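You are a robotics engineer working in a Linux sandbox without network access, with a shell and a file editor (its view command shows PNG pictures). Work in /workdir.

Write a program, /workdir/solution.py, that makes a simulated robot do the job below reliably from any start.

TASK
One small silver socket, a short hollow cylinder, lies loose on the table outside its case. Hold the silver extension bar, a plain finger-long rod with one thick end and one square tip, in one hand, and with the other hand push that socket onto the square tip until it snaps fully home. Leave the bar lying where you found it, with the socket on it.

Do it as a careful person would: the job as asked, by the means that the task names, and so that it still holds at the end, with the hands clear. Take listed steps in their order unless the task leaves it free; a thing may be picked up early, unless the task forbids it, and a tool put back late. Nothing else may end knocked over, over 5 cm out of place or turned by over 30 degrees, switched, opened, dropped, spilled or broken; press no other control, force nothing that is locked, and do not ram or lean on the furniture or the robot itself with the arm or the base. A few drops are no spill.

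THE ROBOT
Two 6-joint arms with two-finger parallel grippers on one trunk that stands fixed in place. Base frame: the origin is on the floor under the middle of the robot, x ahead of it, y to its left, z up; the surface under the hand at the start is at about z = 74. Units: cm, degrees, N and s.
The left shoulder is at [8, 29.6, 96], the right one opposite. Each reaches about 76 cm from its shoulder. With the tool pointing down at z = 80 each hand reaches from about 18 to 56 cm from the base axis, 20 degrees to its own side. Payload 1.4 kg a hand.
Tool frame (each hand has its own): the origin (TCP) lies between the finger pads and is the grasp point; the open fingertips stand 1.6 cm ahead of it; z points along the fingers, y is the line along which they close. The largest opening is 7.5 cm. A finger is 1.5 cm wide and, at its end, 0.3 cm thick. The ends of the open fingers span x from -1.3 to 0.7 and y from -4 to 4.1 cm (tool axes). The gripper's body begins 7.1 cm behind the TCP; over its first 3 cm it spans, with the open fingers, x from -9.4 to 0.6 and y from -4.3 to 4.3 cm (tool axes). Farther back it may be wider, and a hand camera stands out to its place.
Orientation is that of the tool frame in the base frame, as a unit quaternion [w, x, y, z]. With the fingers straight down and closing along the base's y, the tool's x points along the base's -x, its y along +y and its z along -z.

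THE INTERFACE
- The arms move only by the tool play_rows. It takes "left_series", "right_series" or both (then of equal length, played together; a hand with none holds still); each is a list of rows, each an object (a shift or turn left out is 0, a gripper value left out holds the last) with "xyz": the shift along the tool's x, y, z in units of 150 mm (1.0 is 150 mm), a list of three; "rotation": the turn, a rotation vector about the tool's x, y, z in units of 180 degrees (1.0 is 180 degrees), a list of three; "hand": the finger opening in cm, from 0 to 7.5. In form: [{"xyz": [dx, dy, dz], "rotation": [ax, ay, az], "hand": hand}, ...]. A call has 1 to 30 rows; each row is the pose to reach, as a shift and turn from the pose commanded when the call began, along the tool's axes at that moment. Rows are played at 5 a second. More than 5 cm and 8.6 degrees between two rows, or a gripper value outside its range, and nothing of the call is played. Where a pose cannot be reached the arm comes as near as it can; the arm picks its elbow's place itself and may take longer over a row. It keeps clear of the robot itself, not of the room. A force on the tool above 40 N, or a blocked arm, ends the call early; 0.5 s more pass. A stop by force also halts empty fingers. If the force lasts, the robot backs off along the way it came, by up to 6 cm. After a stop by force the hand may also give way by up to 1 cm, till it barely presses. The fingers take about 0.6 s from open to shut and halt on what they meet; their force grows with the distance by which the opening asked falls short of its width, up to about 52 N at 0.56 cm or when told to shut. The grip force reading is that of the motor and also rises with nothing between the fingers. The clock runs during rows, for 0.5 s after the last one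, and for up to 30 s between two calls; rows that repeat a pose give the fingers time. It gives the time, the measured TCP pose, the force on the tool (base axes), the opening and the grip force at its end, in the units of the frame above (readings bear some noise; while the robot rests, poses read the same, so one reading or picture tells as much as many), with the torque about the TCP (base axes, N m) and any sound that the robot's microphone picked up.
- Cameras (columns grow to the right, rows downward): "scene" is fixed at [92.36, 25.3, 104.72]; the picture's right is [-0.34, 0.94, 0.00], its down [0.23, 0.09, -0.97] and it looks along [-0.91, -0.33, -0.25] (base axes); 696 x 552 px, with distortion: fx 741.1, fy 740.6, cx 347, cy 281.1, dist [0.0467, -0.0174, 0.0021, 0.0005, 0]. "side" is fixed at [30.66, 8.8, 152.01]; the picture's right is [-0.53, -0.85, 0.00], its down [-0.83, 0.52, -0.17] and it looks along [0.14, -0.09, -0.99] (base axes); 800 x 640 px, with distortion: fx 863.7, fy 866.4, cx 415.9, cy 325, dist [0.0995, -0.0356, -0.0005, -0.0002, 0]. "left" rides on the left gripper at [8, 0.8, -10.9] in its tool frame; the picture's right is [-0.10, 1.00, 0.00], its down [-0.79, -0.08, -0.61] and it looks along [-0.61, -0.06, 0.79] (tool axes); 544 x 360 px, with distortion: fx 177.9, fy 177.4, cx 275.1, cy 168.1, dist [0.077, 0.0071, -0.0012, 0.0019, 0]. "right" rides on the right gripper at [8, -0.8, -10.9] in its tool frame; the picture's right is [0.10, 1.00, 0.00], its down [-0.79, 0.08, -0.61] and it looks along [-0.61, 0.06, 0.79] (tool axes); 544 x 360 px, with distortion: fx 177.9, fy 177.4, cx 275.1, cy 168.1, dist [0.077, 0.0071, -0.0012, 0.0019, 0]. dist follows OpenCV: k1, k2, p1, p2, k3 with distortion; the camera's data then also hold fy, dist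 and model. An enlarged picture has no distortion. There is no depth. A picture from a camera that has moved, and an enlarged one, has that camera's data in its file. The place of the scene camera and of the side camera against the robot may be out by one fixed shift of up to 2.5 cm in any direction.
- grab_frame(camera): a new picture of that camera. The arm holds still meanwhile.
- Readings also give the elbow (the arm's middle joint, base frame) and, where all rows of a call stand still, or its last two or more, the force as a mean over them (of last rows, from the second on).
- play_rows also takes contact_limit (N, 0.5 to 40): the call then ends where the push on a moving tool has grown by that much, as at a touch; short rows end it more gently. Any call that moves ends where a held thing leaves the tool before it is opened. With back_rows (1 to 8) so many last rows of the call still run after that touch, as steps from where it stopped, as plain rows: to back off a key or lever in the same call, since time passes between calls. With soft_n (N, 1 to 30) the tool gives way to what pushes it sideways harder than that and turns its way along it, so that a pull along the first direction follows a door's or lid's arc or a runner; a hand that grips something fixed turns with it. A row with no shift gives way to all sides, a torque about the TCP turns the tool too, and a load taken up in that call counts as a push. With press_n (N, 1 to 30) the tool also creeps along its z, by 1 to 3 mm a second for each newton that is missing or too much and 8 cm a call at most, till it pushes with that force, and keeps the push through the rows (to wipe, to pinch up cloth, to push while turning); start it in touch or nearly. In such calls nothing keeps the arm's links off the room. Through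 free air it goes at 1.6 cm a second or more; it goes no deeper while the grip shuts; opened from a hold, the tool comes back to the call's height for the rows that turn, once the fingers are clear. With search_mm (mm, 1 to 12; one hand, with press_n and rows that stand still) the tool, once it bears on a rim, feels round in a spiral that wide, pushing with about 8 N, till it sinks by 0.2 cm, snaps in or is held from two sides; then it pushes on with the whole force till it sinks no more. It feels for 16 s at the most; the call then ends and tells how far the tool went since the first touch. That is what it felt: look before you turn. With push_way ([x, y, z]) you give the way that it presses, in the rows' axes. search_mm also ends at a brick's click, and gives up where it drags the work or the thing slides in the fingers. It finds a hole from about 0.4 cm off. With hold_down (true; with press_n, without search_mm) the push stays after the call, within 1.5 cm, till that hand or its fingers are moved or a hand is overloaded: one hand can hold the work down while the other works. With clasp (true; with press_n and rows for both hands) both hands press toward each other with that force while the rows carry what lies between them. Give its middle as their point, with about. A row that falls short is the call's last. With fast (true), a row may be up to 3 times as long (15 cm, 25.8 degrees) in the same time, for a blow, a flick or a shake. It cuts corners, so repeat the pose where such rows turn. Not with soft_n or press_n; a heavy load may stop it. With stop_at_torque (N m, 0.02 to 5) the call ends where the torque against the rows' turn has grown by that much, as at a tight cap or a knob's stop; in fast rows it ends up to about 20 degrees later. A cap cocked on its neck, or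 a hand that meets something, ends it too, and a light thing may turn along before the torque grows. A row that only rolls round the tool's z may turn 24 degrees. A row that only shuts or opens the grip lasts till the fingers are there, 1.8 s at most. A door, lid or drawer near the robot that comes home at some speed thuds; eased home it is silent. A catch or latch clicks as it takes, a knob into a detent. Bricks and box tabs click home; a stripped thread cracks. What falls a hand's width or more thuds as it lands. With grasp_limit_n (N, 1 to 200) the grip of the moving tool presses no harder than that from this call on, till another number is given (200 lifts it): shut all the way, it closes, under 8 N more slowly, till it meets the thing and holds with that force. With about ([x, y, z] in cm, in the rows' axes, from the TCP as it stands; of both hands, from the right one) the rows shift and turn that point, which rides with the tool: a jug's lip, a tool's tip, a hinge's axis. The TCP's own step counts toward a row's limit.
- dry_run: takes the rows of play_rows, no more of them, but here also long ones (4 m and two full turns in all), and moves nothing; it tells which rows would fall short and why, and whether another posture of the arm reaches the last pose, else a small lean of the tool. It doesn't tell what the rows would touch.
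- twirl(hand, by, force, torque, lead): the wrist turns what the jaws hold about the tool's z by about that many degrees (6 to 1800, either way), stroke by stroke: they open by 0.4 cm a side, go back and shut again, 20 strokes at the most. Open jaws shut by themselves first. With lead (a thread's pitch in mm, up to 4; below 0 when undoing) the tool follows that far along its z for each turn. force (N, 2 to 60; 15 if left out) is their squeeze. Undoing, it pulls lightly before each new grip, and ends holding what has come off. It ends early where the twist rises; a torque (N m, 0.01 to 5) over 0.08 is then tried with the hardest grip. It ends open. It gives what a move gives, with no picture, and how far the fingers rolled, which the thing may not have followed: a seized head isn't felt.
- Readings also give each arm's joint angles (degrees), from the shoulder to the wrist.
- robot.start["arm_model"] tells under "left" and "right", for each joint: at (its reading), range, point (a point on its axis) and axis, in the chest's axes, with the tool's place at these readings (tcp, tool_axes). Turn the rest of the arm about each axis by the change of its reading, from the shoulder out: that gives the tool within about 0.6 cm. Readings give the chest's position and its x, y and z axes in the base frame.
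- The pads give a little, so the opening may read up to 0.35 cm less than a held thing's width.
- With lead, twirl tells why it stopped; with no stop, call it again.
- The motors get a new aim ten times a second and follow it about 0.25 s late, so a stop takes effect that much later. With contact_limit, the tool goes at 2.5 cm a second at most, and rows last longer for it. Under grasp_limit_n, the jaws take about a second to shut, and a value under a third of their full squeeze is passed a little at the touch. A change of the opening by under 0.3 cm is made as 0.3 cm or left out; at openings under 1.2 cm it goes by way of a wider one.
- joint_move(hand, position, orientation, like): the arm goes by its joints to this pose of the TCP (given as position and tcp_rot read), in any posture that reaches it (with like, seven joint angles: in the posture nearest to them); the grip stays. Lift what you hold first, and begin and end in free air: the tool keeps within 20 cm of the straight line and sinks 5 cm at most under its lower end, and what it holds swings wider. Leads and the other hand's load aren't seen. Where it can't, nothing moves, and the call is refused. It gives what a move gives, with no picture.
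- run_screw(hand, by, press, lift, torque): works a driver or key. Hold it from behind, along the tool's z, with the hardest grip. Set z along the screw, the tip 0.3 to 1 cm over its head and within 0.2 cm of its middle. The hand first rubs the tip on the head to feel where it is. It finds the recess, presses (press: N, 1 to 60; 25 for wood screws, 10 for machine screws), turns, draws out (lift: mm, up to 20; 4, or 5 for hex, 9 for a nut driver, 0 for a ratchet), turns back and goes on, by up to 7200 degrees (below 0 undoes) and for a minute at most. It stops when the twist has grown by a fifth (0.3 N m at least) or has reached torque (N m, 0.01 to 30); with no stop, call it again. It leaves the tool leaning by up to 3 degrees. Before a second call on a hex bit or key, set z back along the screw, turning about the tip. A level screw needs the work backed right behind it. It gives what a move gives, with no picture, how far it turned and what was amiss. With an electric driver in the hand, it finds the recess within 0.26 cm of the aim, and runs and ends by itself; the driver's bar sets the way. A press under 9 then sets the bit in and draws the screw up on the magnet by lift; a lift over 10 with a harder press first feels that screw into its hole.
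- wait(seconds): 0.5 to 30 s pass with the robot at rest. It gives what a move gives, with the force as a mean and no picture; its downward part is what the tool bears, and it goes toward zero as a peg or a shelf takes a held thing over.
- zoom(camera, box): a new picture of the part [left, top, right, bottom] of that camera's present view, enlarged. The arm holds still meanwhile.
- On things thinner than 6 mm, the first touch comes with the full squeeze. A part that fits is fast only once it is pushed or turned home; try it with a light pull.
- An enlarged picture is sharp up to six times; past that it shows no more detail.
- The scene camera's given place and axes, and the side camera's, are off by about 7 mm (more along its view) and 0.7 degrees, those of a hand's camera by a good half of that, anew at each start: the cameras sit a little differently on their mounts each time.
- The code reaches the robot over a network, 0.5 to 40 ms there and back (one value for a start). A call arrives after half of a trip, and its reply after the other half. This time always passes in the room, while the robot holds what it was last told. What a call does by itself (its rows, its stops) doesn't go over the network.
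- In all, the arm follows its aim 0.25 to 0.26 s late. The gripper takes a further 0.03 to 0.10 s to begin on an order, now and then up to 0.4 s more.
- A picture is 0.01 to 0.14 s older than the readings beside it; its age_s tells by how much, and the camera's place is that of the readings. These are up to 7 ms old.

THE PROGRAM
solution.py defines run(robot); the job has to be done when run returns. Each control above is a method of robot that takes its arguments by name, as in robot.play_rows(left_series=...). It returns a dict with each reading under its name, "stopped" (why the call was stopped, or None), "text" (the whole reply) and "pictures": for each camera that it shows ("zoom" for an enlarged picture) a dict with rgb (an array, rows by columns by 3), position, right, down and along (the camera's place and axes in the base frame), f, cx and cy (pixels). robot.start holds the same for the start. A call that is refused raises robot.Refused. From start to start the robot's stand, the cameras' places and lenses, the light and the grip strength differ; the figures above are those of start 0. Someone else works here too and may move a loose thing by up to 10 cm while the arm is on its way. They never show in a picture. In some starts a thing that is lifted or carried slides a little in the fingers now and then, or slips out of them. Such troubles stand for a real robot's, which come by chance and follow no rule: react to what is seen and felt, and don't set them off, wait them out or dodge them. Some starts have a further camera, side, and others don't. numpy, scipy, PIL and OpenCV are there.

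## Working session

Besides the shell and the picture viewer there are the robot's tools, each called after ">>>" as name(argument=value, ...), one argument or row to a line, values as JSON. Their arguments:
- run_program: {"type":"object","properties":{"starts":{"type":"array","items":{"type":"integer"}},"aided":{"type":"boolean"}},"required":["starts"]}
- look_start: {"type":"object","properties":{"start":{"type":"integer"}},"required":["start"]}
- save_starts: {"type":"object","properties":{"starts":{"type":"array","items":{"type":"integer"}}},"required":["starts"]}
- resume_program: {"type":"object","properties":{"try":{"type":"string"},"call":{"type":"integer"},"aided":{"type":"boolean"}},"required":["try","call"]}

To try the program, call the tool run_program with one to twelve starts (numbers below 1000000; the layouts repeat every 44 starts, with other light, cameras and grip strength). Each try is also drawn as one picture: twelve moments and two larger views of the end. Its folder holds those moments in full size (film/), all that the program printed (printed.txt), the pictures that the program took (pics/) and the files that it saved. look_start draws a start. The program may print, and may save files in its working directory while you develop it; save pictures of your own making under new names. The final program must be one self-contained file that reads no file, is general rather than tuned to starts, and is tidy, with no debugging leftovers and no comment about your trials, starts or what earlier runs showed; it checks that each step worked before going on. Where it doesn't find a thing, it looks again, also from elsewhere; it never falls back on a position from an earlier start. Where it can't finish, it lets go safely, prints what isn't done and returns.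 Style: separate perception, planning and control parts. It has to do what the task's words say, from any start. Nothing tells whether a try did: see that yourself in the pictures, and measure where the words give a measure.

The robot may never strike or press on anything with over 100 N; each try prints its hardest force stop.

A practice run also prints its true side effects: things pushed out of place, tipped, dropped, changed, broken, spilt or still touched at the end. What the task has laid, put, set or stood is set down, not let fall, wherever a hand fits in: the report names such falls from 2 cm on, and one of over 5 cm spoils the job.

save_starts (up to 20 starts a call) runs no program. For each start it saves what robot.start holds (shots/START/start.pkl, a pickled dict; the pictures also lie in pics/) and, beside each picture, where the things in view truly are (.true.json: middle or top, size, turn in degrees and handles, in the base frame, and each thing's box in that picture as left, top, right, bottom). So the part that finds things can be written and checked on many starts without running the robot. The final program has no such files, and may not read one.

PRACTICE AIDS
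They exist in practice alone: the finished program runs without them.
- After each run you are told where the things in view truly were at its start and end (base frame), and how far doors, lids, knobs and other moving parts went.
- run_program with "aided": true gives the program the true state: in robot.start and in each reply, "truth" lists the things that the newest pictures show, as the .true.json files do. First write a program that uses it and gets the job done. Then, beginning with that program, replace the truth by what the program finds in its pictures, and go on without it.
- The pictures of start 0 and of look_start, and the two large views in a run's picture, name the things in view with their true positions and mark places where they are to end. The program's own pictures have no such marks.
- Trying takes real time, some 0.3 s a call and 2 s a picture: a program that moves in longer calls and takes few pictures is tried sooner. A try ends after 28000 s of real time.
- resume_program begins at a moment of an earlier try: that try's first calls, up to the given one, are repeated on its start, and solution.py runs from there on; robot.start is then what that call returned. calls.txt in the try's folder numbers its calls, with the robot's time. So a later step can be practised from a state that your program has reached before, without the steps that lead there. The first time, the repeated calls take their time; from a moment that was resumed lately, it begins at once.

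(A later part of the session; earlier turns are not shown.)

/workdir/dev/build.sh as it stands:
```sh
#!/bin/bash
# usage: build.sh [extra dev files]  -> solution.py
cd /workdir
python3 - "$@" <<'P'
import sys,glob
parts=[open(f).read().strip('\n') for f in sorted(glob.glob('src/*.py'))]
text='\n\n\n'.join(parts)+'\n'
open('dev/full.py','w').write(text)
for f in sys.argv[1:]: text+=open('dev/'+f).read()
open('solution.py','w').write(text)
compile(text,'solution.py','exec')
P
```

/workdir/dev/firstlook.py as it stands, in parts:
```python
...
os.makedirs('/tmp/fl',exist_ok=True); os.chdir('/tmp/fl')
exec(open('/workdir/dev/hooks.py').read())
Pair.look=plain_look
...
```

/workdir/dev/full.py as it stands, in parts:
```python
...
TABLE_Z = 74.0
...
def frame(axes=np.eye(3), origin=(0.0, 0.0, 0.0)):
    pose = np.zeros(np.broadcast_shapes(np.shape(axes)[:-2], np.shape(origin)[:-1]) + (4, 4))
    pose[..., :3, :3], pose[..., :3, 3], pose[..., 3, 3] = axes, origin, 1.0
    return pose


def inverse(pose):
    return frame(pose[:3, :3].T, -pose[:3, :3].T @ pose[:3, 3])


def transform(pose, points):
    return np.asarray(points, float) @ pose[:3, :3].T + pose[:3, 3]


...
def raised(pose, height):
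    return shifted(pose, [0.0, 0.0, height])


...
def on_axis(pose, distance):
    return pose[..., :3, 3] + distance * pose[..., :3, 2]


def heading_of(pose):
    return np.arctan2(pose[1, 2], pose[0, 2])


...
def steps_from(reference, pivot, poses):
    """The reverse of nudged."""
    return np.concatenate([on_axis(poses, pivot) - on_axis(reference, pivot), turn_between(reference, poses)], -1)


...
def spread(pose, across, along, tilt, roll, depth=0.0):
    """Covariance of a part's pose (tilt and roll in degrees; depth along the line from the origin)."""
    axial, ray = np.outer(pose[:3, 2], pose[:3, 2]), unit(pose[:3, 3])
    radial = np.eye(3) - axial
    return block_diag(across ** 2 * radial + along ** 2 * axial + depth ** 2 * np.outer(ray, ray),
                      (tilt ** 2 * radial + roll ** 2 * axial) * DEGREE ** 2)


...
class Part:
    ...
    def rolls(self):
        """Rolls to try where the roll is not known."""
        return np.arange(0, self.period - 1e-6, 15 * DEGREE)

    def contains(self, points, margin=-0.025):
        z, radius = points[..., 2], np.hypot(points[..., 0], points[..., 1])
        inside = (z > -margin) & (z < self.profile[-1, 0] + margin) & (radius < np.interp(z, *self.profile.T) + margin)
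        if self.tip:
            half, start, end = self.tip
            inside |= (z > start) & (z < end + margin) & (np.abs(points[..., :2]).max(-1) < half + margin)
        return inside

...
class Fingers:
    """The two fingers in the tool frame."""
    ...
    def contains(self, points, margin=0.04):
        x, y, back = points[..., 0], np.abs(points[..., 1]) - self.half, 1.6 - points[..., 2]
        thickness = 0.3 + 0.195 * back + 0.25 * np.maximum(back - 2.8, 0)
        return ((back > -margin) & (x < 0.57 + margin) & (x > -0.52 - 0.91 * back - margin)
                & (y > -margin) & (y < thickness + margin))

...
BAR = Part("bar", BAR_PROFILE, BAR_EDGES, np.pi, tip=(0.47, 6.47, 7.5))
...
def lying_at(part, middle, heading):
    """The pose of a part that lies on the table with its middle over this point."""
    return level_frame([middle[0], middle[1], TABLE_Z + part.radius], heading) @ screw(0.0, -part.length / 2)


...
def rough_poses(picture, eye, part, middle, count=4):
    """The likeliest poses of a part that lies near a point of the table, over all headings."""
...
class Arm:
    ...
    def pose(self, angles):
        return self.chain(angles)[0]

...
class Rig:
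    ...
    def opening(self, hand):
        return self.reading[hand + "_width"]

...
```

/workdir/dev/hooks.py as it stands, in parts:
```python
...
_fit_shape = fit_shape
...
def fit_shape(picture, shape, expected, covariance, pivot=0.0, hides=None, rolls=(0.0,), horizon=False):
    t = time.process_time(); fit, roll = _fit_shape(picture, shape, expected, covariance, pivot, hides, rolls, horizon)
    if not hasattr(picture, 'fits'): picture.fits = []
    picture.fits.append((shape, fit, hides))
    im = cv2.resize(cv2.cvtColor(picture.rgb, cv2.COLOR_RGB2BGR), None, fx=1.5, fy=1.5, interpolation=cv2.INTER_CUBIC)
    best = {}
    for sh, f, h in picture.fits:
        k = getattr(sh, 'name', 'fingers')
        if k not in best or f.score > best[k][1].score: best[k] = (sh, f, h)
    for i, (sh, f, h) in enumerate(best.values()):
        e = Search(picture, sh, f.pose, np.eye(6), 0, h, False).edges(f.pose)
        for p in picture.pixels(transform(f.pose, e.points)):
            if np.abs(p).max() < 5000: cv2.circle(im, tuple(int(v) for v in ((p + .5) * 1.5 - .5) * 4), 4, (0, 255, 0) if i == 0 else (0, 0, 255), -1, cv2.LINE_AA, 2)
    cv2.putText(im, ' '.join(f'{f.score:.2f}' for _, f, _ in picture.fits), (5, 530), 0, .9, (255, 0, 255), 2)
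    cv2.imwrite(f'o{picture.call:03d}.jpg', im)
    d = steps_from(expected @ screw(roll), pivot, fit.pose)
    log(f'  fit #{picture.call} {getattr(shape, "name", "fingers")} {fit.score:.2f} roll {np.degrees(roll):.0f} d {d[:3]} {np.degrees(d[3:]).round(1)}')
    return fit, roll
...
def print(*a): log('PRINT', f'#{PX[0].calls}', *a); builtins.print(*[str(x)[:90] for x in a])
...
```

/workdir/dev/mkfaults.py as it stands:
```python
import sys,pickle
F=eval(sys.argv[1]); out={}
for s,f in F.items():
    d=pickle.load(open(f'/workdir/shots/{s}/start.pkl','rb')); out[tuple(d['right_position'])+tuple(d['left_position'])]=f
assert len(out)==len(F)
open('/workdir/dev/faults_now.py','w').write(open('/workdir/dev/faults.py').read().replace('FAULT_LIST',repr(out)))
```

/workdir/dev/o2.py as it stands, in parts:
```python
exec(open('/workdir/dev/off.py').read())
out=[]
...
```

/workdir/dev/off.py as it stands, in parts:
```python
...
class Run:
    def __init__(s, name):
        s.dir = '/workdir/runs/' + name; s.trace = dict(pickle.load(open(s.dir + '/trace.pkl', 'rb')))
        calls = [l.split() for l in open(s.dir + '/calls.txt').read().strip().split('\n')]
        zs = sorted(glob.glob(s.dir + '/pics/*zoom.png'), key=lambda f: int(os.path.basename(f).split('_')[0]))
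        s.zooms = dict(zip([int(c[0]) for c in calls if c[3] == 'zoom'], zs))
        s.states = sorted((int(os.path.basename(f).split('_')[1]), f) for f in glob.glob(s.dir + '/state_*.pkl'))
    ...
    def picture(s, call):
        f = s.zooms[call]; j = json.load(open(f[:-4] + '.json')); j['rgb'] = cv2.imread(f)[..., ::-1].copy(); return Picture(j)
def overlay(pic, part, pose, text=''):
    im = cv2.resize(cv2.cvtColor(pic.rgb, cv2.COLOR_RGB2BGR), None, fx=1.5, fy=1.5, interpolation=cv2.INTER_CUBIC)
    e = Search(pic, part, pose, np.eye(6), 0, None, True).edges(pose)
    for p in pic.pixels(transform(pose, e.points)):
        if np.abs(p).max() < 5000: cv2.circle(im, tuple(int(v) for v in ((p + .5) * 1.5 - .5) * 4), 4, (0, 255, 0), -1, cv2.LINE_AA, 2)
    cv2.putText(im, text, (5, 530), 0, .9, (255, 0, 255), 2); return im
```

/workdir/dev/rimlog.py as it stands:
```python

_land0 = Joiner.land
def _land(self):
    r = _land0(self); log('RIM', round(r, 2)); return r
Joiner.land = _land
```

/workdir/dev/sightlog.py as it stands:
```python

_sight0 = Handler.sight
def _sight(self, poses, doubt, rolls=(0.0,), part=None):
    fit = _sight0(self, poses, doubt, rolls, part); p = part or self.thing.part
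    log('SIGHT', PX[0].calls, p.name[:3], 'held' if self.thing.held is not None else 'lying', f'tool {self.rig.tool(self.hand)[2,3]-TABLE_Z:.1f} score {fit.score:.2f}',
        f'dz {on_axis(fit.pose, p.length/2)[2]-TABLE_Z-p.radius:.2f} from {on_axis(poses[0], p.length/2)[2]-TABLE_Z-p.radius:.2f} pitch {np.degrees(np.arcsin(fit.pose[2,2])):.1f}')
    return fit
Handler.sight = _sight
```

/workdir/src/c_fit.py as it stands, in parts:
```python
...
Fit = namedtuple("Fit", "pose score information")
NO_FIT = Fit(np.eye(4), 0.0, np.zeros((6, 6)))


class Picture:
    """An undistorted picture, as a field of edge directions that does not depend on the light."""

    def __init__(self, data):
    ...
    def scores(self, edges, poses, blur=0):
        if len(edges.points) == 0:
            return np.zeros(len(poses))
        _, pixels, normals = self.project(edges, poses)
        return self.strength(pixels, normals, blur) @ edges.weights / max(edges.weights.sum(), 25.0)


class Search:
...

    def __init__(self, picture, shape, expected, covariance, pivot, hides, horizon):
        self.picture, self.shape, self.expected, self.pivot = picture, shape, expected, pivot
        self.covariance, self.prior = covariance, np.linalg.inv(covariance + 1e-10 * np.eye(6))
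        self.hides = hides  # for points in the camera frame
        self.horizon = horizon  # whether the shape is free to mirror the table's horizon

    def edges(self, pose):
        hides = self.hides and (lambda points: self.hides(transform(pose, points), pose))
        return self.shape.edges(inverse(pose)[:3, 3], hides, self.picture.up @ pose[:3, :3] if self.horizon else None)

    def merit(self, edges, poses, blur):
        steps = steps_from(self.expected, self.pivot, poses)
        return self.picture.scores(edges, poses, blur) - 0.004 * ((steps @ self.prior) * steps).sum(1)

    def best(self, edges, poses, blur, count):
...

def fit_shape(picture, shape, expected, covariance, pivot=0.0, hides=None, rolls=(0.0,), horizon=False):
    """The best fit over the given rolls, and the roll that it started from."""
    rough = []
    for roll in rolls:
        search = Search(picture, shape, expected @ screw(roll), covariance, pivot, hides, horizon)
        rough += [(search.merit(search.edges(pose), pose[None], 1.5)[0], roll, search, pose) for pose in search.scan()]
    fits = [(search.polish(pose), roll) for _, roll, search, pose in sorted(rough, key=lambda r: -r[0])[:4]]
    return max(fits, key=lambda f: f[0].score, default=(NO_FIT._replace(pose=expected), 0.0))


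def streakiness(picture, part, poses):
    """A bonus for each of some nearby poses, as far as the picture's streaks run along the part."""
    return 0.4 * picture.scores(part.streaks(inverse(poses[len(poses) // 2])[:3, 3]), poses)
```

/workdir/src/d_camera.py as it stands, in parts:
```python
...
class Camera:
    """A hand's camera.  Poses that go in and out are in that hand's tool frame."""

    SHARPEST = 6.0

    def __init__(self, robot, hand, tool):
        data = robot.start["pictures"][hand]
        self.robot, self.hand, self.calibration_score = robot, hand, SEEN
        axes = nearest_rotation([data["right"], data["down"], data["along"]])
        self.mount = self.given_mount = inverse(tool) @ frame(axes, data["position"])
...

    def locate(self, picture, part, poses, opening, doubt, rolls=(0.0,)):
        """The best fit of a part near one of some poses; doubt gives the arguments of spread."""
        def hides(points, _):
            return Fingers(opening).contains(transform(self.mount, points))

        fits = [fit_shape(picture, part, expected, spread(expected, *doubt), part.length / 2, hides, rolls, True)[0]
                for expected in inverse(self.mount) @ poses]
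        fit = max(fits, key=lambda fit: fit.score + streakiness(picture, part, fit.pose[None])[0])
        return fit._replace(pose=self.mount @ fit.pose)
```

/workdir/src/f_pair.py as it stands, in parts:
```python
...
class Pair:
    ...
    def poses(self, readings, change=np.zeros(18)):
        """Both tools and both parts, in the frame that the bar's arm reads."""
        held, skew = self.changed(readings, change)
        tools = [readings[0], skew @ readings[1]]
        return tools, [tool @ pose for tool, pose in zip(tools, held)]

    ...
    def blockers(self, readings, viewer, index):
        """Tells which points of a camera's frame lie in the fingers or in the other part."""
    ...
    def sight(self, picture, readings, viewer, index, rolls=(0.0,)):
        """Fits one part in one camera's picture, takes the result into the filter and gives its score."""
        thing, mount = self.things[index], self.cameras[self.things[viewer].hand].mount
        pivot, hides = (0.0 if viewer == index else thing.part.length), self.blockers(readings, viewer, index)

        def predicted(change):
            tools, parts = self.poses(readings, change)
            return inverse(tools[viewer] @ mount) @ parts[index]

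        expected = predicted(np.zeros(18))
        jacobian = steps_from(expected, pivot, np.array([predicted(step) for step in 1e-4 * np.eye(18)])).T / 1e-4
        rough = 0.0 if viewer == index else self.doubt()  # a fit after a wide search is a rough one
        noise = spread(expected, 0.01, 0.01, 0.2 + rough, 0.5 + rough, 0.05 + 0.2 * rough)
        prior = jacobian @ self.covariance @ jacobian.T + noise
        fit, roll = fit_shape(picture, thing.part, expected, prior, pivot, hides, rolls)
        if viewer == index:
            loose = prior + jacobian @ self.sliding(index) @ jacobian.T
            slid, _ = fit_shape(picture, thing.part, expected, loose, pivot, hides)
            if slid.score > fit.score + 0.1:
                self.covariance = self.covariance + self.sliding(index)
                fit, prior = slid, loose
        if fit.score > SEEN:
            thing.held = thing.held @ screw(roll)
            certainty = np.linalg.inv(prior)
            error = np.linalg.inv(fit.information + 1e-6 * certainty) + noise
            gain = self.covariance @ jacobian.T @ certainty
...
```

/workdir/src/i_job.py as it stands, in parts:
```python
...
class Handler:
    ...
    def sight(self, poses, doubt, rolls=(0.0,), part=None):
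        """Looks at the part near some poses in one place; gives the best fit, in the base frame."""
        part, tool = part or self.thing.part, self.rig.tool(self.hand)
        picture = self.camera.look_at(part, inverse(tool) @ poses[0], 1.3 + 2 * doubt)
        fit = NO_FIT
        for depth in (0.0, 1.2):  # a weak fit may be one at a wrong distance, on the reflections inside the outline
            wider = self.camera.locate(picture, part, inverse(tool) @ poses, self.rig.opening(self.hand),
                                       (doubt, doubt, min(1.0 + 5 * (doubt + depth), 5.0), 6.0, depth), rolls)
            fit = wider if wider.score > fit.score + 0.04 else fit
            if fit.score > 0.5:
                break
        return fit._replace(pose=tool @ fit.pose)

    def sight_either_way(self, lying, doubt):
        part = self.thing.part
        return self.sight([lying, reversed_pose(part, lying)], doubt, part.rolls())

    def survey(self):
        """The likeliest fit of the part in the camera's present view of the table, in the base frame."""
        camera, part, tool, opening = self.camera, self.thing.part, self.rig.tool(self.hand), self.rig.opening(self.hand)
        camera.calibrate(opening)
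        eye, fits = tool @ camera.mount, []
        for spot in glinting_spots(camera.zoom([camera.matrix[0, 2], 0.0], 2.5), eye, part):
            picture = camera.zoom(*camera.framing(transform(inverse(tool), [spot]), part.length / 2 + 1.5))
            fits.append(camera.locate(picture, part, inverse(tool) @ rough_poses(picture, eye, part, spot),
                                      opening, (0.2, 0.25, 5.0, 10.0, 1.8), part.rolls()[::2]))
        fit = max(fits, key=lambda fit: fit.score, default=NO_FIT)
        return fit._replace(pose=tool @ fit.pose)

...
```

```bash
cd /workdir && cp -r src src_bak044 && python3 - <<'P'
import re
def sub(path, old, new, n=1):
    s=open(path).read(); assert s.count(old)==n, (path, old, s.count(old)); open(path,'w').write(s.replace(old,new))
sub('src/c_fit.py', '''NO_FIT = Fit(np.eye(4), 0.0, np.zeros((6, 6)))
''', '''NO_FIT = Fit(np.eye(4), 0.0, np.zeros((6, 6)))

# What is known around a shape: which points of the camera frame lie inside other things, whether the shape
# is free to mirror the table's horizon, and, if it lies on the table, the eye's height over its axis.
Setting = namedtuple("Setting", "hides horizon eye_height", defaults=(None, False, None))
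''')
sub('src/c_fit.py', '''    def __init__(self, picture, shape, expected, covariance, pivot, hides, horizon):
        self.picture, self.shape, self.expected, self.pivot = picture, shape, expected, pivot
        self.covariance, self.prior = covariance, np.linalg.inv(covariance + 1e-10 * np.eye(6))
        self.hides = hides  # for points in the camera frame
        self.horizon = horizon  # whether the shape is free to mirror the table's horizon

    def edges(self, pose):
        hides = self.hides and (lambda points: self.hides(transform(pose, points), pose))
        return self.shape.edges(inverse(pose)[:3, 3], hides, self.picture.up @ pose[:3, :3] if self.horizon else None)

    def merit(self, edges, poses, blur):
        steps = steps_from(self.expected, self.pivot, poses)
        return self.picture.scores(edges, poses, blur) - 0.004 * ((steps @ self.prior) * steps).sum(1)
''', '''    def __init__(self, picture, shape, expected, covariance, pivot, setting):
        self.picture, self.shape, self.expected, self.pivot = picture, shape, expected, pivot
        self.covariance, self.prior = covariance, np.linalg.inv(covariance + 1e-10 * np.eye(6))
        self.hides, self.horizon, self.eye_height = setting

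    def edges(self, pose):
        hides = self.hides and (lambda points: self.hides(transform(pose, points), pose))
        return self.shape.edges(inverse(pose)[:3, 3], hides, self.picture.up @ pose[:3, :3] if self.horizon else None)

    def off_table(self, poses):
        """A penalty for not lying level on the table; a fit to the reflections inside the outline sinks into it."""
        if self.eye_height is None:
            return 0.0
        height, slope = self.eye_height + on_axis(poses, self.pivot) @ self.picture.up, poses[:, :3, 2] @ self.picture.up
        return 0.03 * np.maximum(np.abs(height) - 1.1, 0) ** 2 + 6.0 * np.maximum(np.abs(slope) - 0.1, 0) ** 2

    def merit(self, edges, poses, blur):
        steps = steps_from(self.expected, self.pivot, poses)
        return self.picture.scores(edges, poses, blur) - 0.004 * ((steps @ self.prior) * steps).sum(1) - self.off_table(poses)
''')
sub('src/c_fit.py', 'pivot=0.0, hides=None, rolls=(0.0,), horizon=False):', 'pivot=0.0, setting=Setting(), rolls=(0.0,)):')
sub('src/c_fit.py', 'covariance, pivot, hides, horizon)\n', 'covariance, pivot, setting)\n')
sub('src/d_camera.py', '''    """A hand's camera.  Poses that go in and out are in that hand's tool frame."""''', '''    """A hand's camera.  Its mount, and what it is to look at, are given in that hand's tool frame."""''')
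sub('src/d_camera.py', '''    def locate(self, picture, part, poses, opening, doubt, rolls=(0.0,)):
        """The best fit of a part near one of some poses; doubt gives the arguments of spread."""
        def hides(points, _):
            return Fingers(opening).contains(transform(self.mount, points))

        fits = [fit_shape(picture, part, expected, spread(expected, *doubt), part.length / 2, hides, rolls, True)[0]
                for expected in inverse(self.mount) @ poses]
        fit = max(fits, key=lambda fit: fit.score + streakiness(picture, part, fit.pose[None])[0])
        return fit._replace(pose=self.mount @ fit.pose)''', '''    def locate(self, picture, tool, opening, part, poses, doubt, rolls, lying=True):
        """The best fit of a part near one of some poses of the base frame; doubt gives the arguments of spread."""
        def hides(points, _):
            return Fingers(opening).contains(transform(self.mount, points))

        eye = tool @ self.mount
        setting = Setting(hides, True, eye[2, 3] - TABLE_Z - part.radius if lying else None)
        fits = [fit_shape(picture, part, expected, spread(expected, *doubt), part.length / 2, setting, rolls)[0]
                for expected in inverse(eye) @ poses]
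        fit = max(fits, key=lambda fit: fit.score + streakiness(picture, part, fit.pose[None])[0])
        return fit._replace(pose=eye @ fit.pose)''')
sub('src/f_pair.py', '''        pivot, hides = (0.0 if viewer == index else thing.part.length), self.blockers(readings, viewer, index)''',
 '''        pivot, setting = (0.0 if viewer == index else thing.part.length), Setting(self.blockers(readings, viewer, index))''')
sub('src/f_pair.py', 'expected, prior, pivot, hides, rolls)', 'expected, prior, pivot, setting, rolls)')
sub('src/f_pair.py', 'expected, loose, pivot, hides)', 'expected, loose, pivot, setting)')
sub('src/i_job.py', '''            wider = self.camera.locate(picture, part, inverse(tool) @ poses, self.rig.opening(self.hand),
                                       (doubt, doubt, min(1.0 + 5 * (doubt + depth), 5.0), 6.0, depth), rolls)
            fit = wider if wider.score > fit.score + 0.04 else fit
            if fit.score > 0.5:
                break
        return fit._replace(pose=tool @ fit.pose)''', '''            wider = self.camera.locate(picture, tool, self.rig.opening(self.hand), part, poses,
                                       (doubt, doubt, min(1.0 + 5 * (doubt + depth), 5.0), 6.0, depth), rolls,
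                                       lying=self.thing.held is None)
            fit = wider if wider.score > fit.score + 0.04 else fit
            if fit.score > 0.5:
                break
        return fit''')
sub('src/i_job.py', '''            fits.append(camera.locate(picture, part, inverse(tool) @ rough_poses(picture, eye, part, spot),
                                      opening, (0.2, 0.25, 5.0, 10.0, 1.8), part.rolls()[::2]))
        fit = max(fits, key=lambda fit: fit.score, default=NO_FIT)
        return fit._replace(pose=tool @ fit.pose)''', '''            fits.append(camera.locate(picture, tool, opening, part, rough_poses(picture, eye, part, spot),
                                      (0.2, 0.25, 5.0, 10.0, 1.8), part.rolls()[::2]))
        return max(fits, key=lambda fit: fit.score, default=NO_FIT)''')
sub('dev/hooks.py', '''def fit_shape(picture, shape, expected, covariance, pivot=0.0, hides=None, rolls=(0.0,), horizon=False):
    t = time.process_time(); fit, roll = _fit_shape(picture, shape, expected, covariance, pivot, hides, rolls, horizon)''',
'''def fit_shape(picture, shape, expected, covariance, pivot=0.0, setting=Setting(), rolls=(0.0,)):
    t = time.process_time(); fit, roll = _fit_shape(picture, shape, expected, covariance, pivot, setting, rolls); hides = setting.hides''')
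sub('dev/hooks.py', 'np.eye(6), 0, h, False)', 'np.eye(6), 0, Setting(h))')
sub('dev/off.py', 'np.eye(6), 0, None, True)', 'np.eye(6), 0, Setting(None, True))')
P
cat > dev/o3.py <<'P'
exec(open('/workdir/dev/off.py').read())
for name, calls, mid, head in (('044_start44', (60,62,71,80,174,176,179,275), (37.7,7.9), 46), ('044_start45', (127,130,132,136,145), (46.3,12.0), 168)):
    r = Run(name)
    for call in calls:
        job = r.job(call); h = job.handlers['left']; h.thing.held=None; h.thing.part=BAR; pic = r.picture(call); h.camera.zoom = lambda *a: pic
        for dz in (0,):
            fit = h.sight_either_way(raised(lying_at(BAR, mid, np.radians(head)),dz), 1.2); b = fit.pose
            print(name, call, dz, round(fit.score,2), on_axis(b,3.75), round(np.degrees(heading_of(b))), round(np.degrees(np.arcsin(b[2,2]))))
P
dev/build.sh; python3 dev/o3.py
```

```text
044_start44 60 0 0.47 [37.68  7.79 74.13] 45 -6
044_start44 62 0 0.55 [37.79  7.63 74.43] 43 -2
044_start44 71 0 0.54 [37.88  7.71 74.58] 44 -4
044_start44 80 0 0.55 [37.64  7.46 74.34] 43 -2
044_start44 174 0 0.44 [37.37  7.53 73.55] 45 -4
044_start44 176 0 0.56 [37.76  7.58 74.47] 43 -2
044_start44 179 0 0.52 [37.84  7.69 74.34] 43 -2
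044_start44 275 0 0.48 [37.75  7.93 74.14] 45 -5
044_start45 127 0 0.46 [46.64 11.41 74.73] 168 -5
044_start45 130 0 0.43 [46.77 11.58 74.5 ] 168 -7
044_start45 132 0 0.49 [46.51 11.68 74.66] 169 -6
044_start45 136 0 0.47 [46.44 11.76 74.72] 168 -5
044_start45 145 0 0.48 [46.4  11.7  74.51] 168 -6
```

```bash
cd /workdir && python3 dev/mkfaults.py "{44:('bar',(44,8),90), 45:('bar',(46,12),170), 46:('bar',(45,-6),-140), 47:('bar',(55,12),40), 5:('socket',(42,-12),100), 7:('socket',(56,4),-20), 9:('bar',(58,3),-60), 12:('socket',(41,3),-150)}" && dev/build.sh hooks.py rimlog.py sightlog.py faults_now.py
```

```text
(no output)
```

>>> run_program(
  starts=[44,45,46,47,5,7,9,12],
  aided=true,
)

```text
start 44: the program ran to its end; ended at 516 s after 344 calls; force stops 0; side effects: extension bar was pushed out of place; picture: runs/046_start44/film.png
truly, at the start (base frame, cm): extension bar middle [48.0, 1.2, 74.7], turned 0.0 degrees; 10 mm socket middle [44.7, -5.0, 74.8], turned -90.0 degrees; multimeter dial middle [58.6, 31.0, 77.9], turned to -60.0 degrees (shut -60.0, open 60.0); multimeter middle [60.0, 31.0, 75.7], turned -90.0 degrees; 2.1 mm hex key middle [54.8, -19.6, 74.4], turned -170.0 degrees; 3 mm hex key middle [56.7, -15.9, 75.7], turned -74.0 degrees; 2.5 mm hex key middle [56.7, -16.5, 75.7], turned -74.0 degrees; 2.2 mm hex key middle [56.6, -17.0, 75.7], turned -74.0 degrees; 2 mm hex key middle [56.7, -17.2, 75.7], turned -74.0 degrees; 1.5 mm hex key middle [56.8, -17.6, 75.7], turned -74.0 degrees; 1.3 mm hex key middle [56.8, -17.9, 75.7], turned -74.0 degrees; hex key holder middle [58.0, -15.3, 74.9], turned -74.0 degrees; 4 mm hex key middle [55.8, -19.0, 74.2], turned 8.0 degrees; 6 mm hex key middle [57.8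, -15.0, 75.2], turned -74.0 degrees; 5 mm hex key middle [57.8, -15.9, 75.2], turned -74.0 degrees; 4.5 mm hex key middle [57.7, -16.6, 75.2], turned -74.0 degrees
truly, at the end (base frame, cm): extension bar middle [44.3, 8.8, 74.8], turned -178.0 degrees; wall switch toggle middle [47.3, -36.4, 75.6], turned to -26.0 degrees (shut -26.0, open 26.0); 10 mm socket middle [44.2, 12.7, 74.8], turned -91.0 degrees; wall switch middle [48.7, -37.1, 75.6], turned -98.0 degrees; red test probe middle [49.1, -38.8, 77.3], turned 155.0 degrees; red test lead middle [52.0, -38.7, 76.5]; black test lead middle [51.4, -38.3, 74.7]; 2.1 mm hex key middle [54.8, -19.6, 74.4], turned -170.0 degrees; spare lead with a bare end middle [55.6, -36.9, 76.7]; multimeter dial middle [58.6, 31.0, 77.9], turned to -60.0 degrees (shut -60.0, open 60.0); 4 mm hex key middle [55.8, -19.0, 74.2], turned 8.0 degrees; 1.3 mm hex key middle [56.8, -17.9, 75.7], turned -74.0 degrees; 1.5 mm hex key middle [56.8, -17.6, 75.7], turned -74.0 degrees; 2 mm hex key middle [56.7, -17.2, 75.7], turned -74.0 degrees; 2.2 mm hex key middle [56.6, -17.0, 75.7], turned -74.0 degrees; 2.5 mm hex key middle [56.7, -16.5, 75.7], turned -74.0 degrees
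truly, parts that move: multimeter dial turns from -60 (shut) to 60 (open) degrees: -60 at the start, -60 to -60 on the way, -60 at the end; wall switch toggle turns from -26 (shut) to 26 (open) degrees: -26 at the start, -26 to -26 on the way, -26 at the end
fault ('bar', (44, 8), 90)
The socket is on the bar, and the bar lies where it was found.

start 45: the program ran to its end; ended at 528 s after 352 calls; force stops 0; side effects: extension bar was pushed out of place; picture: runs/046_start45/film.png
truly, at the start (base frame, cm): extension bar middle [53.0, 6.3, 74.7], turned 0.0 degrees; 10 mm socket middle [49.7, 0.0, 74.8], turned -90.0 degrees; 2.1 mm hex key middle [59.8, -14.6, 74.4], turned -170.0 degrees; wall switch toggle middle [52.3, -31.4, 75.6], turned to -26.0 degrees (shut -26.0, open 26.0); 2.2 mm hex key middle [61.7, -11.9, 75.7], turned -74.0 degrees; 2 mm hex key middle [61.7, -12.2, 75.7], turned -74.0 degrees; 1.5 mm hex key middle [61.8, -12.6, 75.7], turned -74.0 degrees; 1.3 mm hex key middle [61.8, -12.9, 75.7], turned -74.0 degrees; 2.5 mm hex key middle [61.7, -11.5, 75.7], turned -74.0 degrees; 3 mm hex key middle [61.7, -10.9, 75.7], turned -74.0 degrees; 4 mm hex key middle [60.8, -14.0, 74.2], turned 8.0 degrees; wall switch middle [53.7, -32.1, 75.6], turned -98.0 degrees; hex key holder middle [63.0, -10.3, 74.9], turned -74.0 degrees; red test probe middle [54.1, -33.7, 77.3], turned 155.0 degrees; 3.5 mm hex key middle [62.8, -12.8, 75.2], turned -74.0 degrees; 4.5 mm hex key middle [62.7, -11.6, 75.2], turned -74.0 degrees
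truly, at the end (base frame, cm): extension bar middle [46.5, 12.5, 74.8], turned -104.0 degrees; 10 mm socket middle [42.7, 13.5, 74.8], turned 78.0 degrees; wall switch toggle middle [52.3, -31.4, 75.6], turned to -26.0 degrees (shut -26.0, open 26.0); red test probe middle [54.1, -33.7, 77.3], turned 155.0 degrees; wall switch middle [53.7, -32.1, 75.6], turned -98.0 degrees; red test lead middle [57.0, -33.6, 76.5]; black test lead middle [56.4, -33.3, 74.7]; red lead plug middle [55.6, -37.2, 74.4], turned 146.0 degrees; spare lead with a bare end middle [60.6, -31.9, 76.7]; 2.1 mm hex key middle [59.8, -14.6, 74.4], turned -170.0 degrees; black lead plug middle [62.0, -31.1, 74.4], turned 80.0 degrees; multimeter dial middle [63.6, 36.0, 77.9], turned to -60.0 degrees (shut -60.0, open 60.0); 4 mm hex key middle [60.8, -14.0, 74.2], turned 8.0 degrees; 1.3 mm hex key middle [61.8, -12.9, 75.7], turned -74.0 degrees; black test probe middle [64.6, -30.2, 74.7], turned 71.0 degrees; 1.5 mm hex key middle [61.8, -12.6, 75.7], turned -74.0 degrees
truly, parts that move: wall switch toggle turns from -26 (shut) to 26 (open) degrees: -26 at the start, -26 to -26 on the way, -26 at the end; multimeter dial turns from -60 (shut) to 60 (open) degrees: -60 at the start, -60 to -60 on the way, -60 at the end; socket case lid turns from 0 (shut) to 165 (open) degrees: -0 at the start, -0 to -0 on the way, -0 at the end
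fault ('bar', (46, 12), 170)
The socket is on the bar, and the bar lies where it was found.

start 46: the program ran to its end; ended at 260 s after 182 calls; force stops 0; side effects: none; picture: runs/046_start46/film.png
truly, at the start (base frame, cm): extension bar middle [53.0, -3.8, 74.7], turned 0.0 degrees; 10 mm socket middle [49.7, -10.0, 74.8], turned -90.0 degrees; 2.1 mm hex key middle [59.8, -24.6, 74.4], turned -170.0 degrees; 3 mm hex key middle [61.7, -20.9, 75.7], turned -74.0 degrees; 2.2 mm hex key middle [61.6, -22.0, 75.7], turned -74.0 degrees; 2.5 mm hex key middle [61.7, -21.5, 75.7], turned -74.0 degrees; 2 mm hex key middle [61.7, -22.2, 75.7], turned -74.0 degrees; 1.5 mm hex key middle [61.8, -22.6, 75.7], turned -74.0 degrees; 1.3 mm hex key middle [61.8, -22.9, 75.7], turned -74.0 degrees; 4 mm hex key middle [60.8, -24.0, 74.2], turned 8.0 degrees; hex key holder middle [63.0, -20.3, 74.9], turned -74.0 degrees; 4.5 mm hex key middle [62.7, -21.6, 75.2], turned -74.0 degrees; 5 mm hex key middle [62.8, -20.9, 75.2], turned -74.0 degrees; 6 mm hex key middle [62.8, -20.0, 75.2], turned -74.0 degrees; 3.5 mm hex key middle [62.8, -22.8, 75.2], turned -74.0 degrees; wall switch middle [53.7, -42.1, 75.6], turned -98.0 degrees
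truly, at the end (base frame, cm): extension bar middle [53.0, -3.2, 74.8], turned 0.0 degrees; wall switch middle [53.7, -42.1, 75.6], turned -98.0 degrees; 2.1 mm hex key middle [59.8, -24.6, 74.4], turned -170.0 degrees; red test probe middle [54.1, -43.8, 77.3], turned 155.0 degrees; 10 mm socket middle [53.1, -7.1, 74.9], turned -3.0 degrees; 4 mm hex key middle [60.8, -24.0, 74.2], turned 8.0 degrees; 1.3 mm hex key middle [61.8, -22.9, 75.7], turned -74.0 degrees; 2 mm hex key middle [61.7, -22.2, 75.7], turned -74.0 degrees; 1.5 mm hex key middle [61.8, -22.6, 75.7], turned -74.0 degrees; 2.2 mm hex key middle [61.6, -22.0, 75.7], turned -74.0 degrees; 2.5 mm hex key middle [61.7, -21.5, 75.7], turned -74.0 degrees; multimeter dial middle [63.6, 26.0, 77.9], turned to -60.0 degrees (shut -60.0, open 60.0); 3 mm hex key middle [61.7, -20.9, 75.7], turned -74.0 degrees; red test lead middle [57.0, -43.7, 76.5]; black test lead middle [56.4, -43.3, 74.7]; hex key holder middle [63.0, -20.3, 74.9], turned -74.0 degrees
truly, parts that move: multimeter dial turns from -60 (shut) to 60 (open) degrees: -60 at the start, -60 to -60 on the way, -60 at the end; wall switch toggle turns from -26 (shut) to 26 (open) degrees: -26 at the start, -26 to -26 on the way, -26 at the end; socket case lid turns from 0 (shut) to 165 (open) degrees: -0 at the start, -0 to -0 on the way, -0 at the end
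fault ('bar', (45, -6), -140)
Setback: stopped in row 2 (left hand): the held thing left the tool
The socket is on the bar, and the bar lies where it was found.

start 47: the program ran to its end; ended at 302 s after 204 calls; force stops 0; side effects: extension bar was pushed out of place; picture: runs/046_start47/film.png
truly, at the start (base frame, cm): extension bar middle [53.0, 1.2, 74.7], turned 0.0 degrees; 10 mm socket middle [49.7, -5.0, 74.8], turned -90.0 degrees; 2.1 mm hex key middle [59.8, -19.6, 74.4], turned -170.0 degrees; 2.2 mm hex key middle [61.6, -17.0, 75.7], turned -74.0 degrees; 2 mm hex key middle [61.7, -17.2, 75.7], turned -74.0 degrees; 1.5 mm hex key middle [61.8, -17.6, 75.7], turned -74.0 degrees; 2.5 mm hex key middle [61.7, -16.5, 75.7], turned -74.0 degrees; 1.3 mm hex key middle [61.8, -17.9, 75.7], turned -74.0 degrees; 3 mm hex key middle [61.7, -15.9, 75.7], turned -74.0 degrees; 4 mm hex key middle [60.8, -19.0, 74.2], turned 8.0 degrees; hex key holder middle [63.0, -15.3, 74.9], turned -74.0 degrees; wall switch middle [53.7, -37.1, 75.6], turned -98.0 degrees; 4.5 mm hex key middle [62.7, -16.6, 75.2], turned -74.0 degrees; 3.5 mm hex key middle [62.8, -17.8, 75.2], turned -74.0 degrees; 5 mm hex key middle [62.8, -15.9, 75.2], turned -74.0 degrees; 6 mm hex key middle [62.8, -15.0, 75.2], turned -74.0 degrees
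truly, at the end (base frame, cm): extension bar middle [55.8, 11.6, 74.8], turned 127.0 degrees; wall switch toggle middle [52.3, -36.4, 75.6], turned to -26.0 degrees (shut -26.0, open 26.0); wall switch middle [53.7, -37.1, 75.6], turned -98.0 degrees; red test probe middle [54.1, -38.8, 77.3], turned 155.0 degrees; red test lead middle [57.0, -38.7, 76.5]; black test lead middle [56.4, -38.3, 74.7]; 2.1 mm hex key middle [59.8, -19.6, 74.4], turned -170.0 degrees; 10 mm socket middle [58.9, 14.0, 74.8], turned 128.0 degrees; spare lead with a bare end middle [60.6, -36.9, 76.7]; multimeter dial middle [63.6, 31.0, 77.9], turned to -60.0 degrees (shut -60.0, open 60.0); 4 mm hex key middle [60.8, -19.0, 74.2], turned 8.0 degrees; 1.3 mm hex key middle [61.8, -17.9, 75.7], turned -74.0 degrees; 1.5 mm hex key middle [61.8, -17.6, 75.7], turned -74.0 degrees; 2 mm hex key middle [61.7, -17.2, 75.7], turned -74.0 degrees; 2.2 mm hex key middle [61.6, -17.0, 75.7], turned -74.0 degrees; 2.5 mm hex key middle [61.7, -16.5, 75.7], turned -74.0 degrees
truly, parts that move: wall switch toggle turns from -26 (shut) to 26 (open) degrees: -26 at the start, -26 to -26 on the way, -26 at the end; multimeter dial turns from -60 (shut) to 60 (open) degrees: -60 at the start, -60 to -60 on the way, -60 at the end; socket case lid turns from 0 (shut) to 165 (open) degrees: -0 at the start, -0 to -0 on the way, -0 at the end
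fault ('bar', (55, 12), 40)
The socket is on the bar, and the bar lies where it was found.

start 5: the program ran to its end; ended at 321 s after 215 calls; force stops 0; side effects: none; picture: runs/046_start5/film.png
truly, at the start (base frame, cm): extension bar middle [53.0, 6.2, 74.7], turned 0.0 degrees; 10 mm socket middle [49.7, 0.0, 74.8], turned -90.0 degrees; 2.2 mm hex key middle [61.6, -12.0, 75.7], turned -74.0 degrees; 2.5 mm hex key middle [61.7, -11.5, 75.7], turned -74.0 degrees; 3 mm hex key middle [61.7, -10.9, 75.7], turned -74.0 degrees; 4 mm hex key middle [60.8, -14.0, 74.2], turned 8.0 degrees; hex key holder middle [63.0, -10.3, 74.9], turned -74.0 degrees; wall switch middle [53.7, -32.1, 75.6], turned -98.0 degrees; 4.5 mm hex key middle [62.7, -11.6, 75.2], turned -74.0 degrees; 5 mm hex key middle [62.8, -10.9, 75.2], turned -74.0 degrees; red test probe middle [54.1, -33.8, 77.3], turned 155.0 degrees; 6 mm hex key middle [62.8, -10.0, 75.2], turned -74.0 degrees; red test lead middle [57.0, -33.7, 76.5]; black test lead middle [56.4, -33.3, 74.7]; spare lead with a bare end middle [60.6, -31.9, 76.7]; black lead plug middle [61.9, -31.1, 74.4], turned 80.0 degrees
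truly, at the end (base frame, cm): extension bar middle [53.4, 5.9, 74.8], turned -1.0 degrees; wall switch toggle middle [52.3, -31.4, 75.6], turned to -26.0 degrees (shut -26.0, open 26.0); red test probe middle [54.1, -33.8, 77.3], turned 155.0 degrees; wall switch middle [53.7, -32.1, 75.6], turned -98.0 degrees; red test lead middle [57.0, -33.7, 76.5]; black test lead middle [56.4, -33.3, 74.7]; red lead plug middle [55.6, -37.2, 74.4], turned 146.0 degrees; spare lead with a bare end middle [60.6, -31.9, 76.7]; black lead plug middle [61.9, -31.1, 74.4], turned 80.0 degrees; multimeter dial middle [63.6, 36.0, 77.9], turned to -60.0 degrees (shut -60.0, open 60.0); 10 mm socket middle [53.4, 2.0, 74.8], turned 0.0 degrees; 4 mm hex key middle [60.8, -14.0, 74.2], turned 8.0 degrees; black test probe middle [64.6, -30.2, 74.7], turned 71.0 degrees; 2.2 mm hex key middle [61.6, -12.0, 75.7], turned -74.0 degrees; multimeter middle [65.0, 36.0, 75.7], turned -90.0 degrees; 2.5 mm hex key middle [61.7, -11.5, 75.7], turned -74.0 degrees
truly, parts that move: multimeter dial turns from -60 (shut) to 60 (open) degrees: -60 at the start, -60 to -60 on the way, -60 at the end; socket case lid turns from 0 (shut) to 165 (open) degrees: -0 at the start, -0 to -0 on the way, -0 at the end; wall switch toggle turns from -26 (shut) to 26 (open) degrees: -26 at the start, -26 to -26 on the way, -26 at the end
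fault ('socket', (42, -12), 100)
The socket is on the bar, and the bar lies where it was found.

start 7: the program ran to its end; ended at 266 s after 191 calls; force stops 0; side effects: none; picture: runs/046_start7/film.png
truly, at the start (base frame, cm): extension bar middle [53.0, 1.2, 74.7], turned 0.0 degrees; 10 mm socket middle [49.7, -5.0, 74.8], turned -90.0 degrees; multimeter dial middle [63.6, 31.0, 77.9], turned to -60.0 degrees (shut -60.0, open 60.0); multimeter middle [65.0, 31.0, 75.7], turned -90.0 degrees; 2.1 mm hex key middle [59.8, -19.6, 74.4], turned -170.0 degrees; 3 mm hex key middle [61.7, -15.9, 75.7], turned -74.0 degrees; 2.2 mm hex key middle [61.6, -17.0, 75.7], turned -74.0 degrees; 2.5 mm hex key middle [61.7, -16.5, 75.7], turned -74.0 degrees; 2 mm hex key middle [61.7, -17.2, 75.7], turned -74.0 degrees; 1.5 mm hex key middle [61.8, -17.6, 75.7], turned -74.0 degrees; 1.3 mm hex key middle [61.8, -17.9, 75.7], turned -74.0 degrees; 4 mm hex key middle [60.8, -19.0, 74.2], turned 8.0 degrees; hex key holder middle [63.0, -15.3, 74.9], turned -74.0 degrees; 4.5 mm hex key middle [62.7, -16.6, 75.2], turned -74.0 degrees; 5 mm hex key middle [62.8, -15.9, 75.2], turned -74.0 degrees; 6 mm hex key middle [62.8, -15.0, 75.2], turned -74.0 degrees
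truly, at the end (base frame, cm): extension bar middle [53.5, 1.0, 74.8], turned 0.0 degrees; wall switch toggle middle [52.3, -36.4, 75.6], turned to -26.0 degrees (shut -26.0, open 26.0); wall switch middle [53.7, -37.1, 75.6], turned -98.0 degrees; red test probe middle [54.1, -38.8, 77.3], turned 155.0 degrees; red test lead middle [57.0, -38.7, 76.5]; black test lead middle [56.4, -38.3, 74.7]; 2.1 mm hex key middle [59.8, -19.6, 74.4], turned -170.0 degrees; red lead plug middle [55.6, -42.2, 74.4], turned 146.0 degrees; spare lead with a bare end middle [60.6, -36.9, 76.7]; multimeter dial middle [63.6, 31.0, 77.9], turned to -60.0 degrees (shut -60.0, open 60.0); 4 mm hex key middle [60.8, -19.0, 74.2], turned 8.0 degrees; 1.3 mm hex key middle [61.8, -17.9, 75.7], turned -74.0 degrees; 1.5 mm hex key middle [61.8, -17.6, 75.7], turned -74.0 degrees; 2 mm hex key middle [61.7, -17.2, 75.7], turned -74.0 degrees; 2.2 mm hex key middle [61.6, -17.0, 75.7], turned -74.0 degrees; 2.5 mm hex key middle [61.7, -16.5, 75.7], turned -74.0 degrees
truly, parts that move: multimeter dial turns from -60 (shut) to 60 (open) degrees: -60 at the start, -60 to -60 on the way, -60 at the end; socket case lid turns from 0 (shut) to 165 (open) degrees: -0 at the start, -0 to -0 on the way, -0 at the end; wall switch toggle turns from -26 (shut) to 26 (open) degrees: -26 at the start, -26 to -26 on the way, -26 at the end
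fault ('socket', (56, 4), -20)
The socket is on the bar, and the bar lies where it was found.

start 9: the program ran to its end; ended at 245 s after 170 calls; force stops 0; side effects: none; picture: runs/046_start9/film.png
truly, at the start (base frame, cm): extension bar middle [53.0, 6.2, 74.7], turned 0.0 degrees; 10 mm socket middle [49.7, 0.0, 74.8], turned -90.0 degrees; 3 mm hex key middle [61.7, -10.9, 75.7], turned -74.0 degrees; 2.2 mm hex key middle [61.6, -12.0, 75.7], turned -74.0 degrees; 2.5 mm hex key middle [61.7, -11.5, 75.7], turned -74.0 degrees; 2 mm hex key middle [61.7, -12.2, 75.7], turned -74.0 degrees; 1.5 mm hex key middle [61.8, -12.6, 75.7], turned -74.0 degrees; 1.3 mm hex key middle [61.8, -12.9, 75.7], turned -74.0 degrees; 4 mm hex key middle [60.8, -14.0, 74.2], turned 8.0 degrees; hex key holder middle [63.0, -10.3, 74.9], turned -74.0 degrees; wall switch middle [53.7, -32.1, 75.6], turned -98.0 degrees; 4.5 mm hex key middle [62.7, -11.6, 75.2], turned -74.0 degrees; 5 mm hex key middle [62.8, -10.9, 75.2], turned -74.0 degrees; 6 mm hex key middle [62.8, -10.0, 75.2], turned -74.0 degrees; 3.5 mm hex key middle [62.8, -12.8, 75.2], turned -74.0 degrees; red test probe middle [54.1, -33.8, 77.3], turned 155.0 degrees
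truly, at the end (base frame, cm): extension bar middle [52.4, 6.6, 74.8], turned 1.0 degrees; wall switch toggle middle [52.3, -31.4, 75.6], turned to -26.0 degrees (shut -26.0, open 26.0); red test probe middle [54.1, -33.8, 77.3], turned 155.0 degrees; wall switch middle [53.7, -32.1, 75.6], turned -98.0 degrees; red test lead middle [57.0, -33.7, 76.5]; black test lead middle [56.4, -33.3, 74.7]; red lead plug middle [55.6, -37.2, 74.4], turned 146.0 degrees; spare lead with a bare end middle [60.6, -31.9, 76.7]; black lead plug middle [61.9, -31.1, 74.4], turned 80.0 degrees; 10 mm socket middle [52.5, 2.7, 74.8], turned 1.0 degrees; multimeter dial middle [63.6, 36.0, 77.9], turned to -60.0 degrees (shut -60.0, open 60.0); 4 mm hex key middle [60.8, -14.0, 74.2], turned 8.0 degrees; black test probe middle [64.6, -30.2, 74.7], turned 71.0 degrees; 1.3 mm hex key middle [61.8, -12.9, 75.7], turned -74.0 degrees; 1.5 mm hex key middle [61.8, -12.6, 75.7], turned -74.0 degrees; 2 mm hex key middle [61.7, -12.2, 75.7], turned -74.0 degrees
truly, parts that move: wall switch toggle turns from -26 (shut) to 26 (open) degrees: -26 at the start, -26 to -26 on the way, -26 at the end; multimeter dial turns from -60 (shut) to 60 (open) degrees: -60 at the start, -60 to -60 on the way, -60 at the end; socket case lid turns from 0 (shut) to 165 (open) degrees: -0 at the start, -0 to -0 on the way, -0 at the end
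fault ('bar', (58, 3), -60)
Setback: stopped in row 5 (left hand): the held thing left the tool
The socket is on the bar, and the bar lies where it was found.

start 12: the program ran to its end; ended at 380 s after 276 calls; force stops 0; side effects: none; picture: runs/046_start12/film.png
truly, at the start (base frame, cm): extension bar middle [48.0, 1.2, 74.7], turned 0.0 degrees; 10 mm socket middle [44.7, -5.0, 74.8], turned -90.0 degrees; 2.1 mm hex key middle [54.8, -19.6, 74.4], turned -170.0 degrees; 2.2 mm hex key middle [56.6, -17.0, 75.7], turned -74.0 degrees; 2 mm hex key middle [56.7, -17.2, 75.7], turned -74.0 degrees; 2.5 mm hex key middle [56.7, -16.5, 75.7], turned -74.0 degrees; 3 mm hex key middle [56.7, -15.9, 75.7], turned -74.0 degrees; 1.5 mm hex key middle [56.8, -17.6, 75.7], turned -74.0 degrees; 1.3 mm hex key middle [56.8, -17.9, 75.7], turned -74.0 degrees; 4 mm hex key middle [55.8, -19.0, 74.2], turned 8.0 degrees; hex key holder middle [58.0, -15.3, 74.9], turned -74.0 degrees; 4.5 mm hex key middle [57.7, -16.6, 75.2], turned -74.0 degrees; 3.5 mm hex key middle [57.8, -17.8, 75.2], turned -74.0 degrees; 5 mm hex key middle [57.8, -15.9, 75.2], turned -74.0 degrees; 6 mm hex key middle [57.8, -15.0, 75.2], turned -74.0 degrees; wall switch toggle middle [47.3, -36.4, 75.6], turned to -26.0 degrees (shut -26.0, open 26.0)
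truly, at the end (base frame, cm): extension bar middle [48.9, 1.1, 74.8], turned 0.0 degrees; wall switch toggle middle [47.3, -36.4, 75.6], turned to -26.0 degrees (shut -26.0, open 26.0); wall switch middle [48.7, -37.1, 75.6], turned -98.0 degrees; red test probe middle [49.1, -38.8, 77.3], turned 155.0 degrees; red test lead middle [52.0, -38.7, 76.5]; black test lead middle [51.4, -38.3, 74.7]; 2.1 mm hex key middle [54.8, -19.6, 74.4], turned -170.0 degrees; multimeter dial middle [58.6, 31.0, 77.9], turned to -60.0 degrees (shut -60.0, open 60.0); spare lead with a bare end middle [55.6, -36.9, 76.7]; 4 mm hex key middle [55.8, -19.0, 74.2], turned 8.0 degrees; red lead plug middle [50.6, -42.2, 74.4], turned 146.0 degrees; 1.3 mm hex key middle [56.8, -17.9, 75.7], turned -74.0 degrees; 1.5 mm hex key middle [56.8, -17.6, 75.7], turned -74.0 degrees; 2 mm hex key middle [56.7, -17.2, 75.7], turned -74.0 degrees; 2.2 mm hex key middle [56.6, -17.0, 75.7], turned -74.0 degrees; 2.5 mm hex key middle [56.7, -16.5, 75.7], turned -74.0 degrees
truly, parts that move: wall switch toggle turns from -26 (shut) to 26 (open) degrees: -26 at the start, -26 to -26 on the way, -26 at the end; multimeter dial turns from -60 (shut) to 60 (open) degrees: -60 at the start, -60 to -60 on the way, -60 at the end; socket case lid turns from 0 (shut) to 165 (open) degrees: -0 at the start, -0 to -0 on the way, -0 at the end
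fault ('socket', (41, 3), -150)
The socket is on the bar, and the bar lies where it was found.
```

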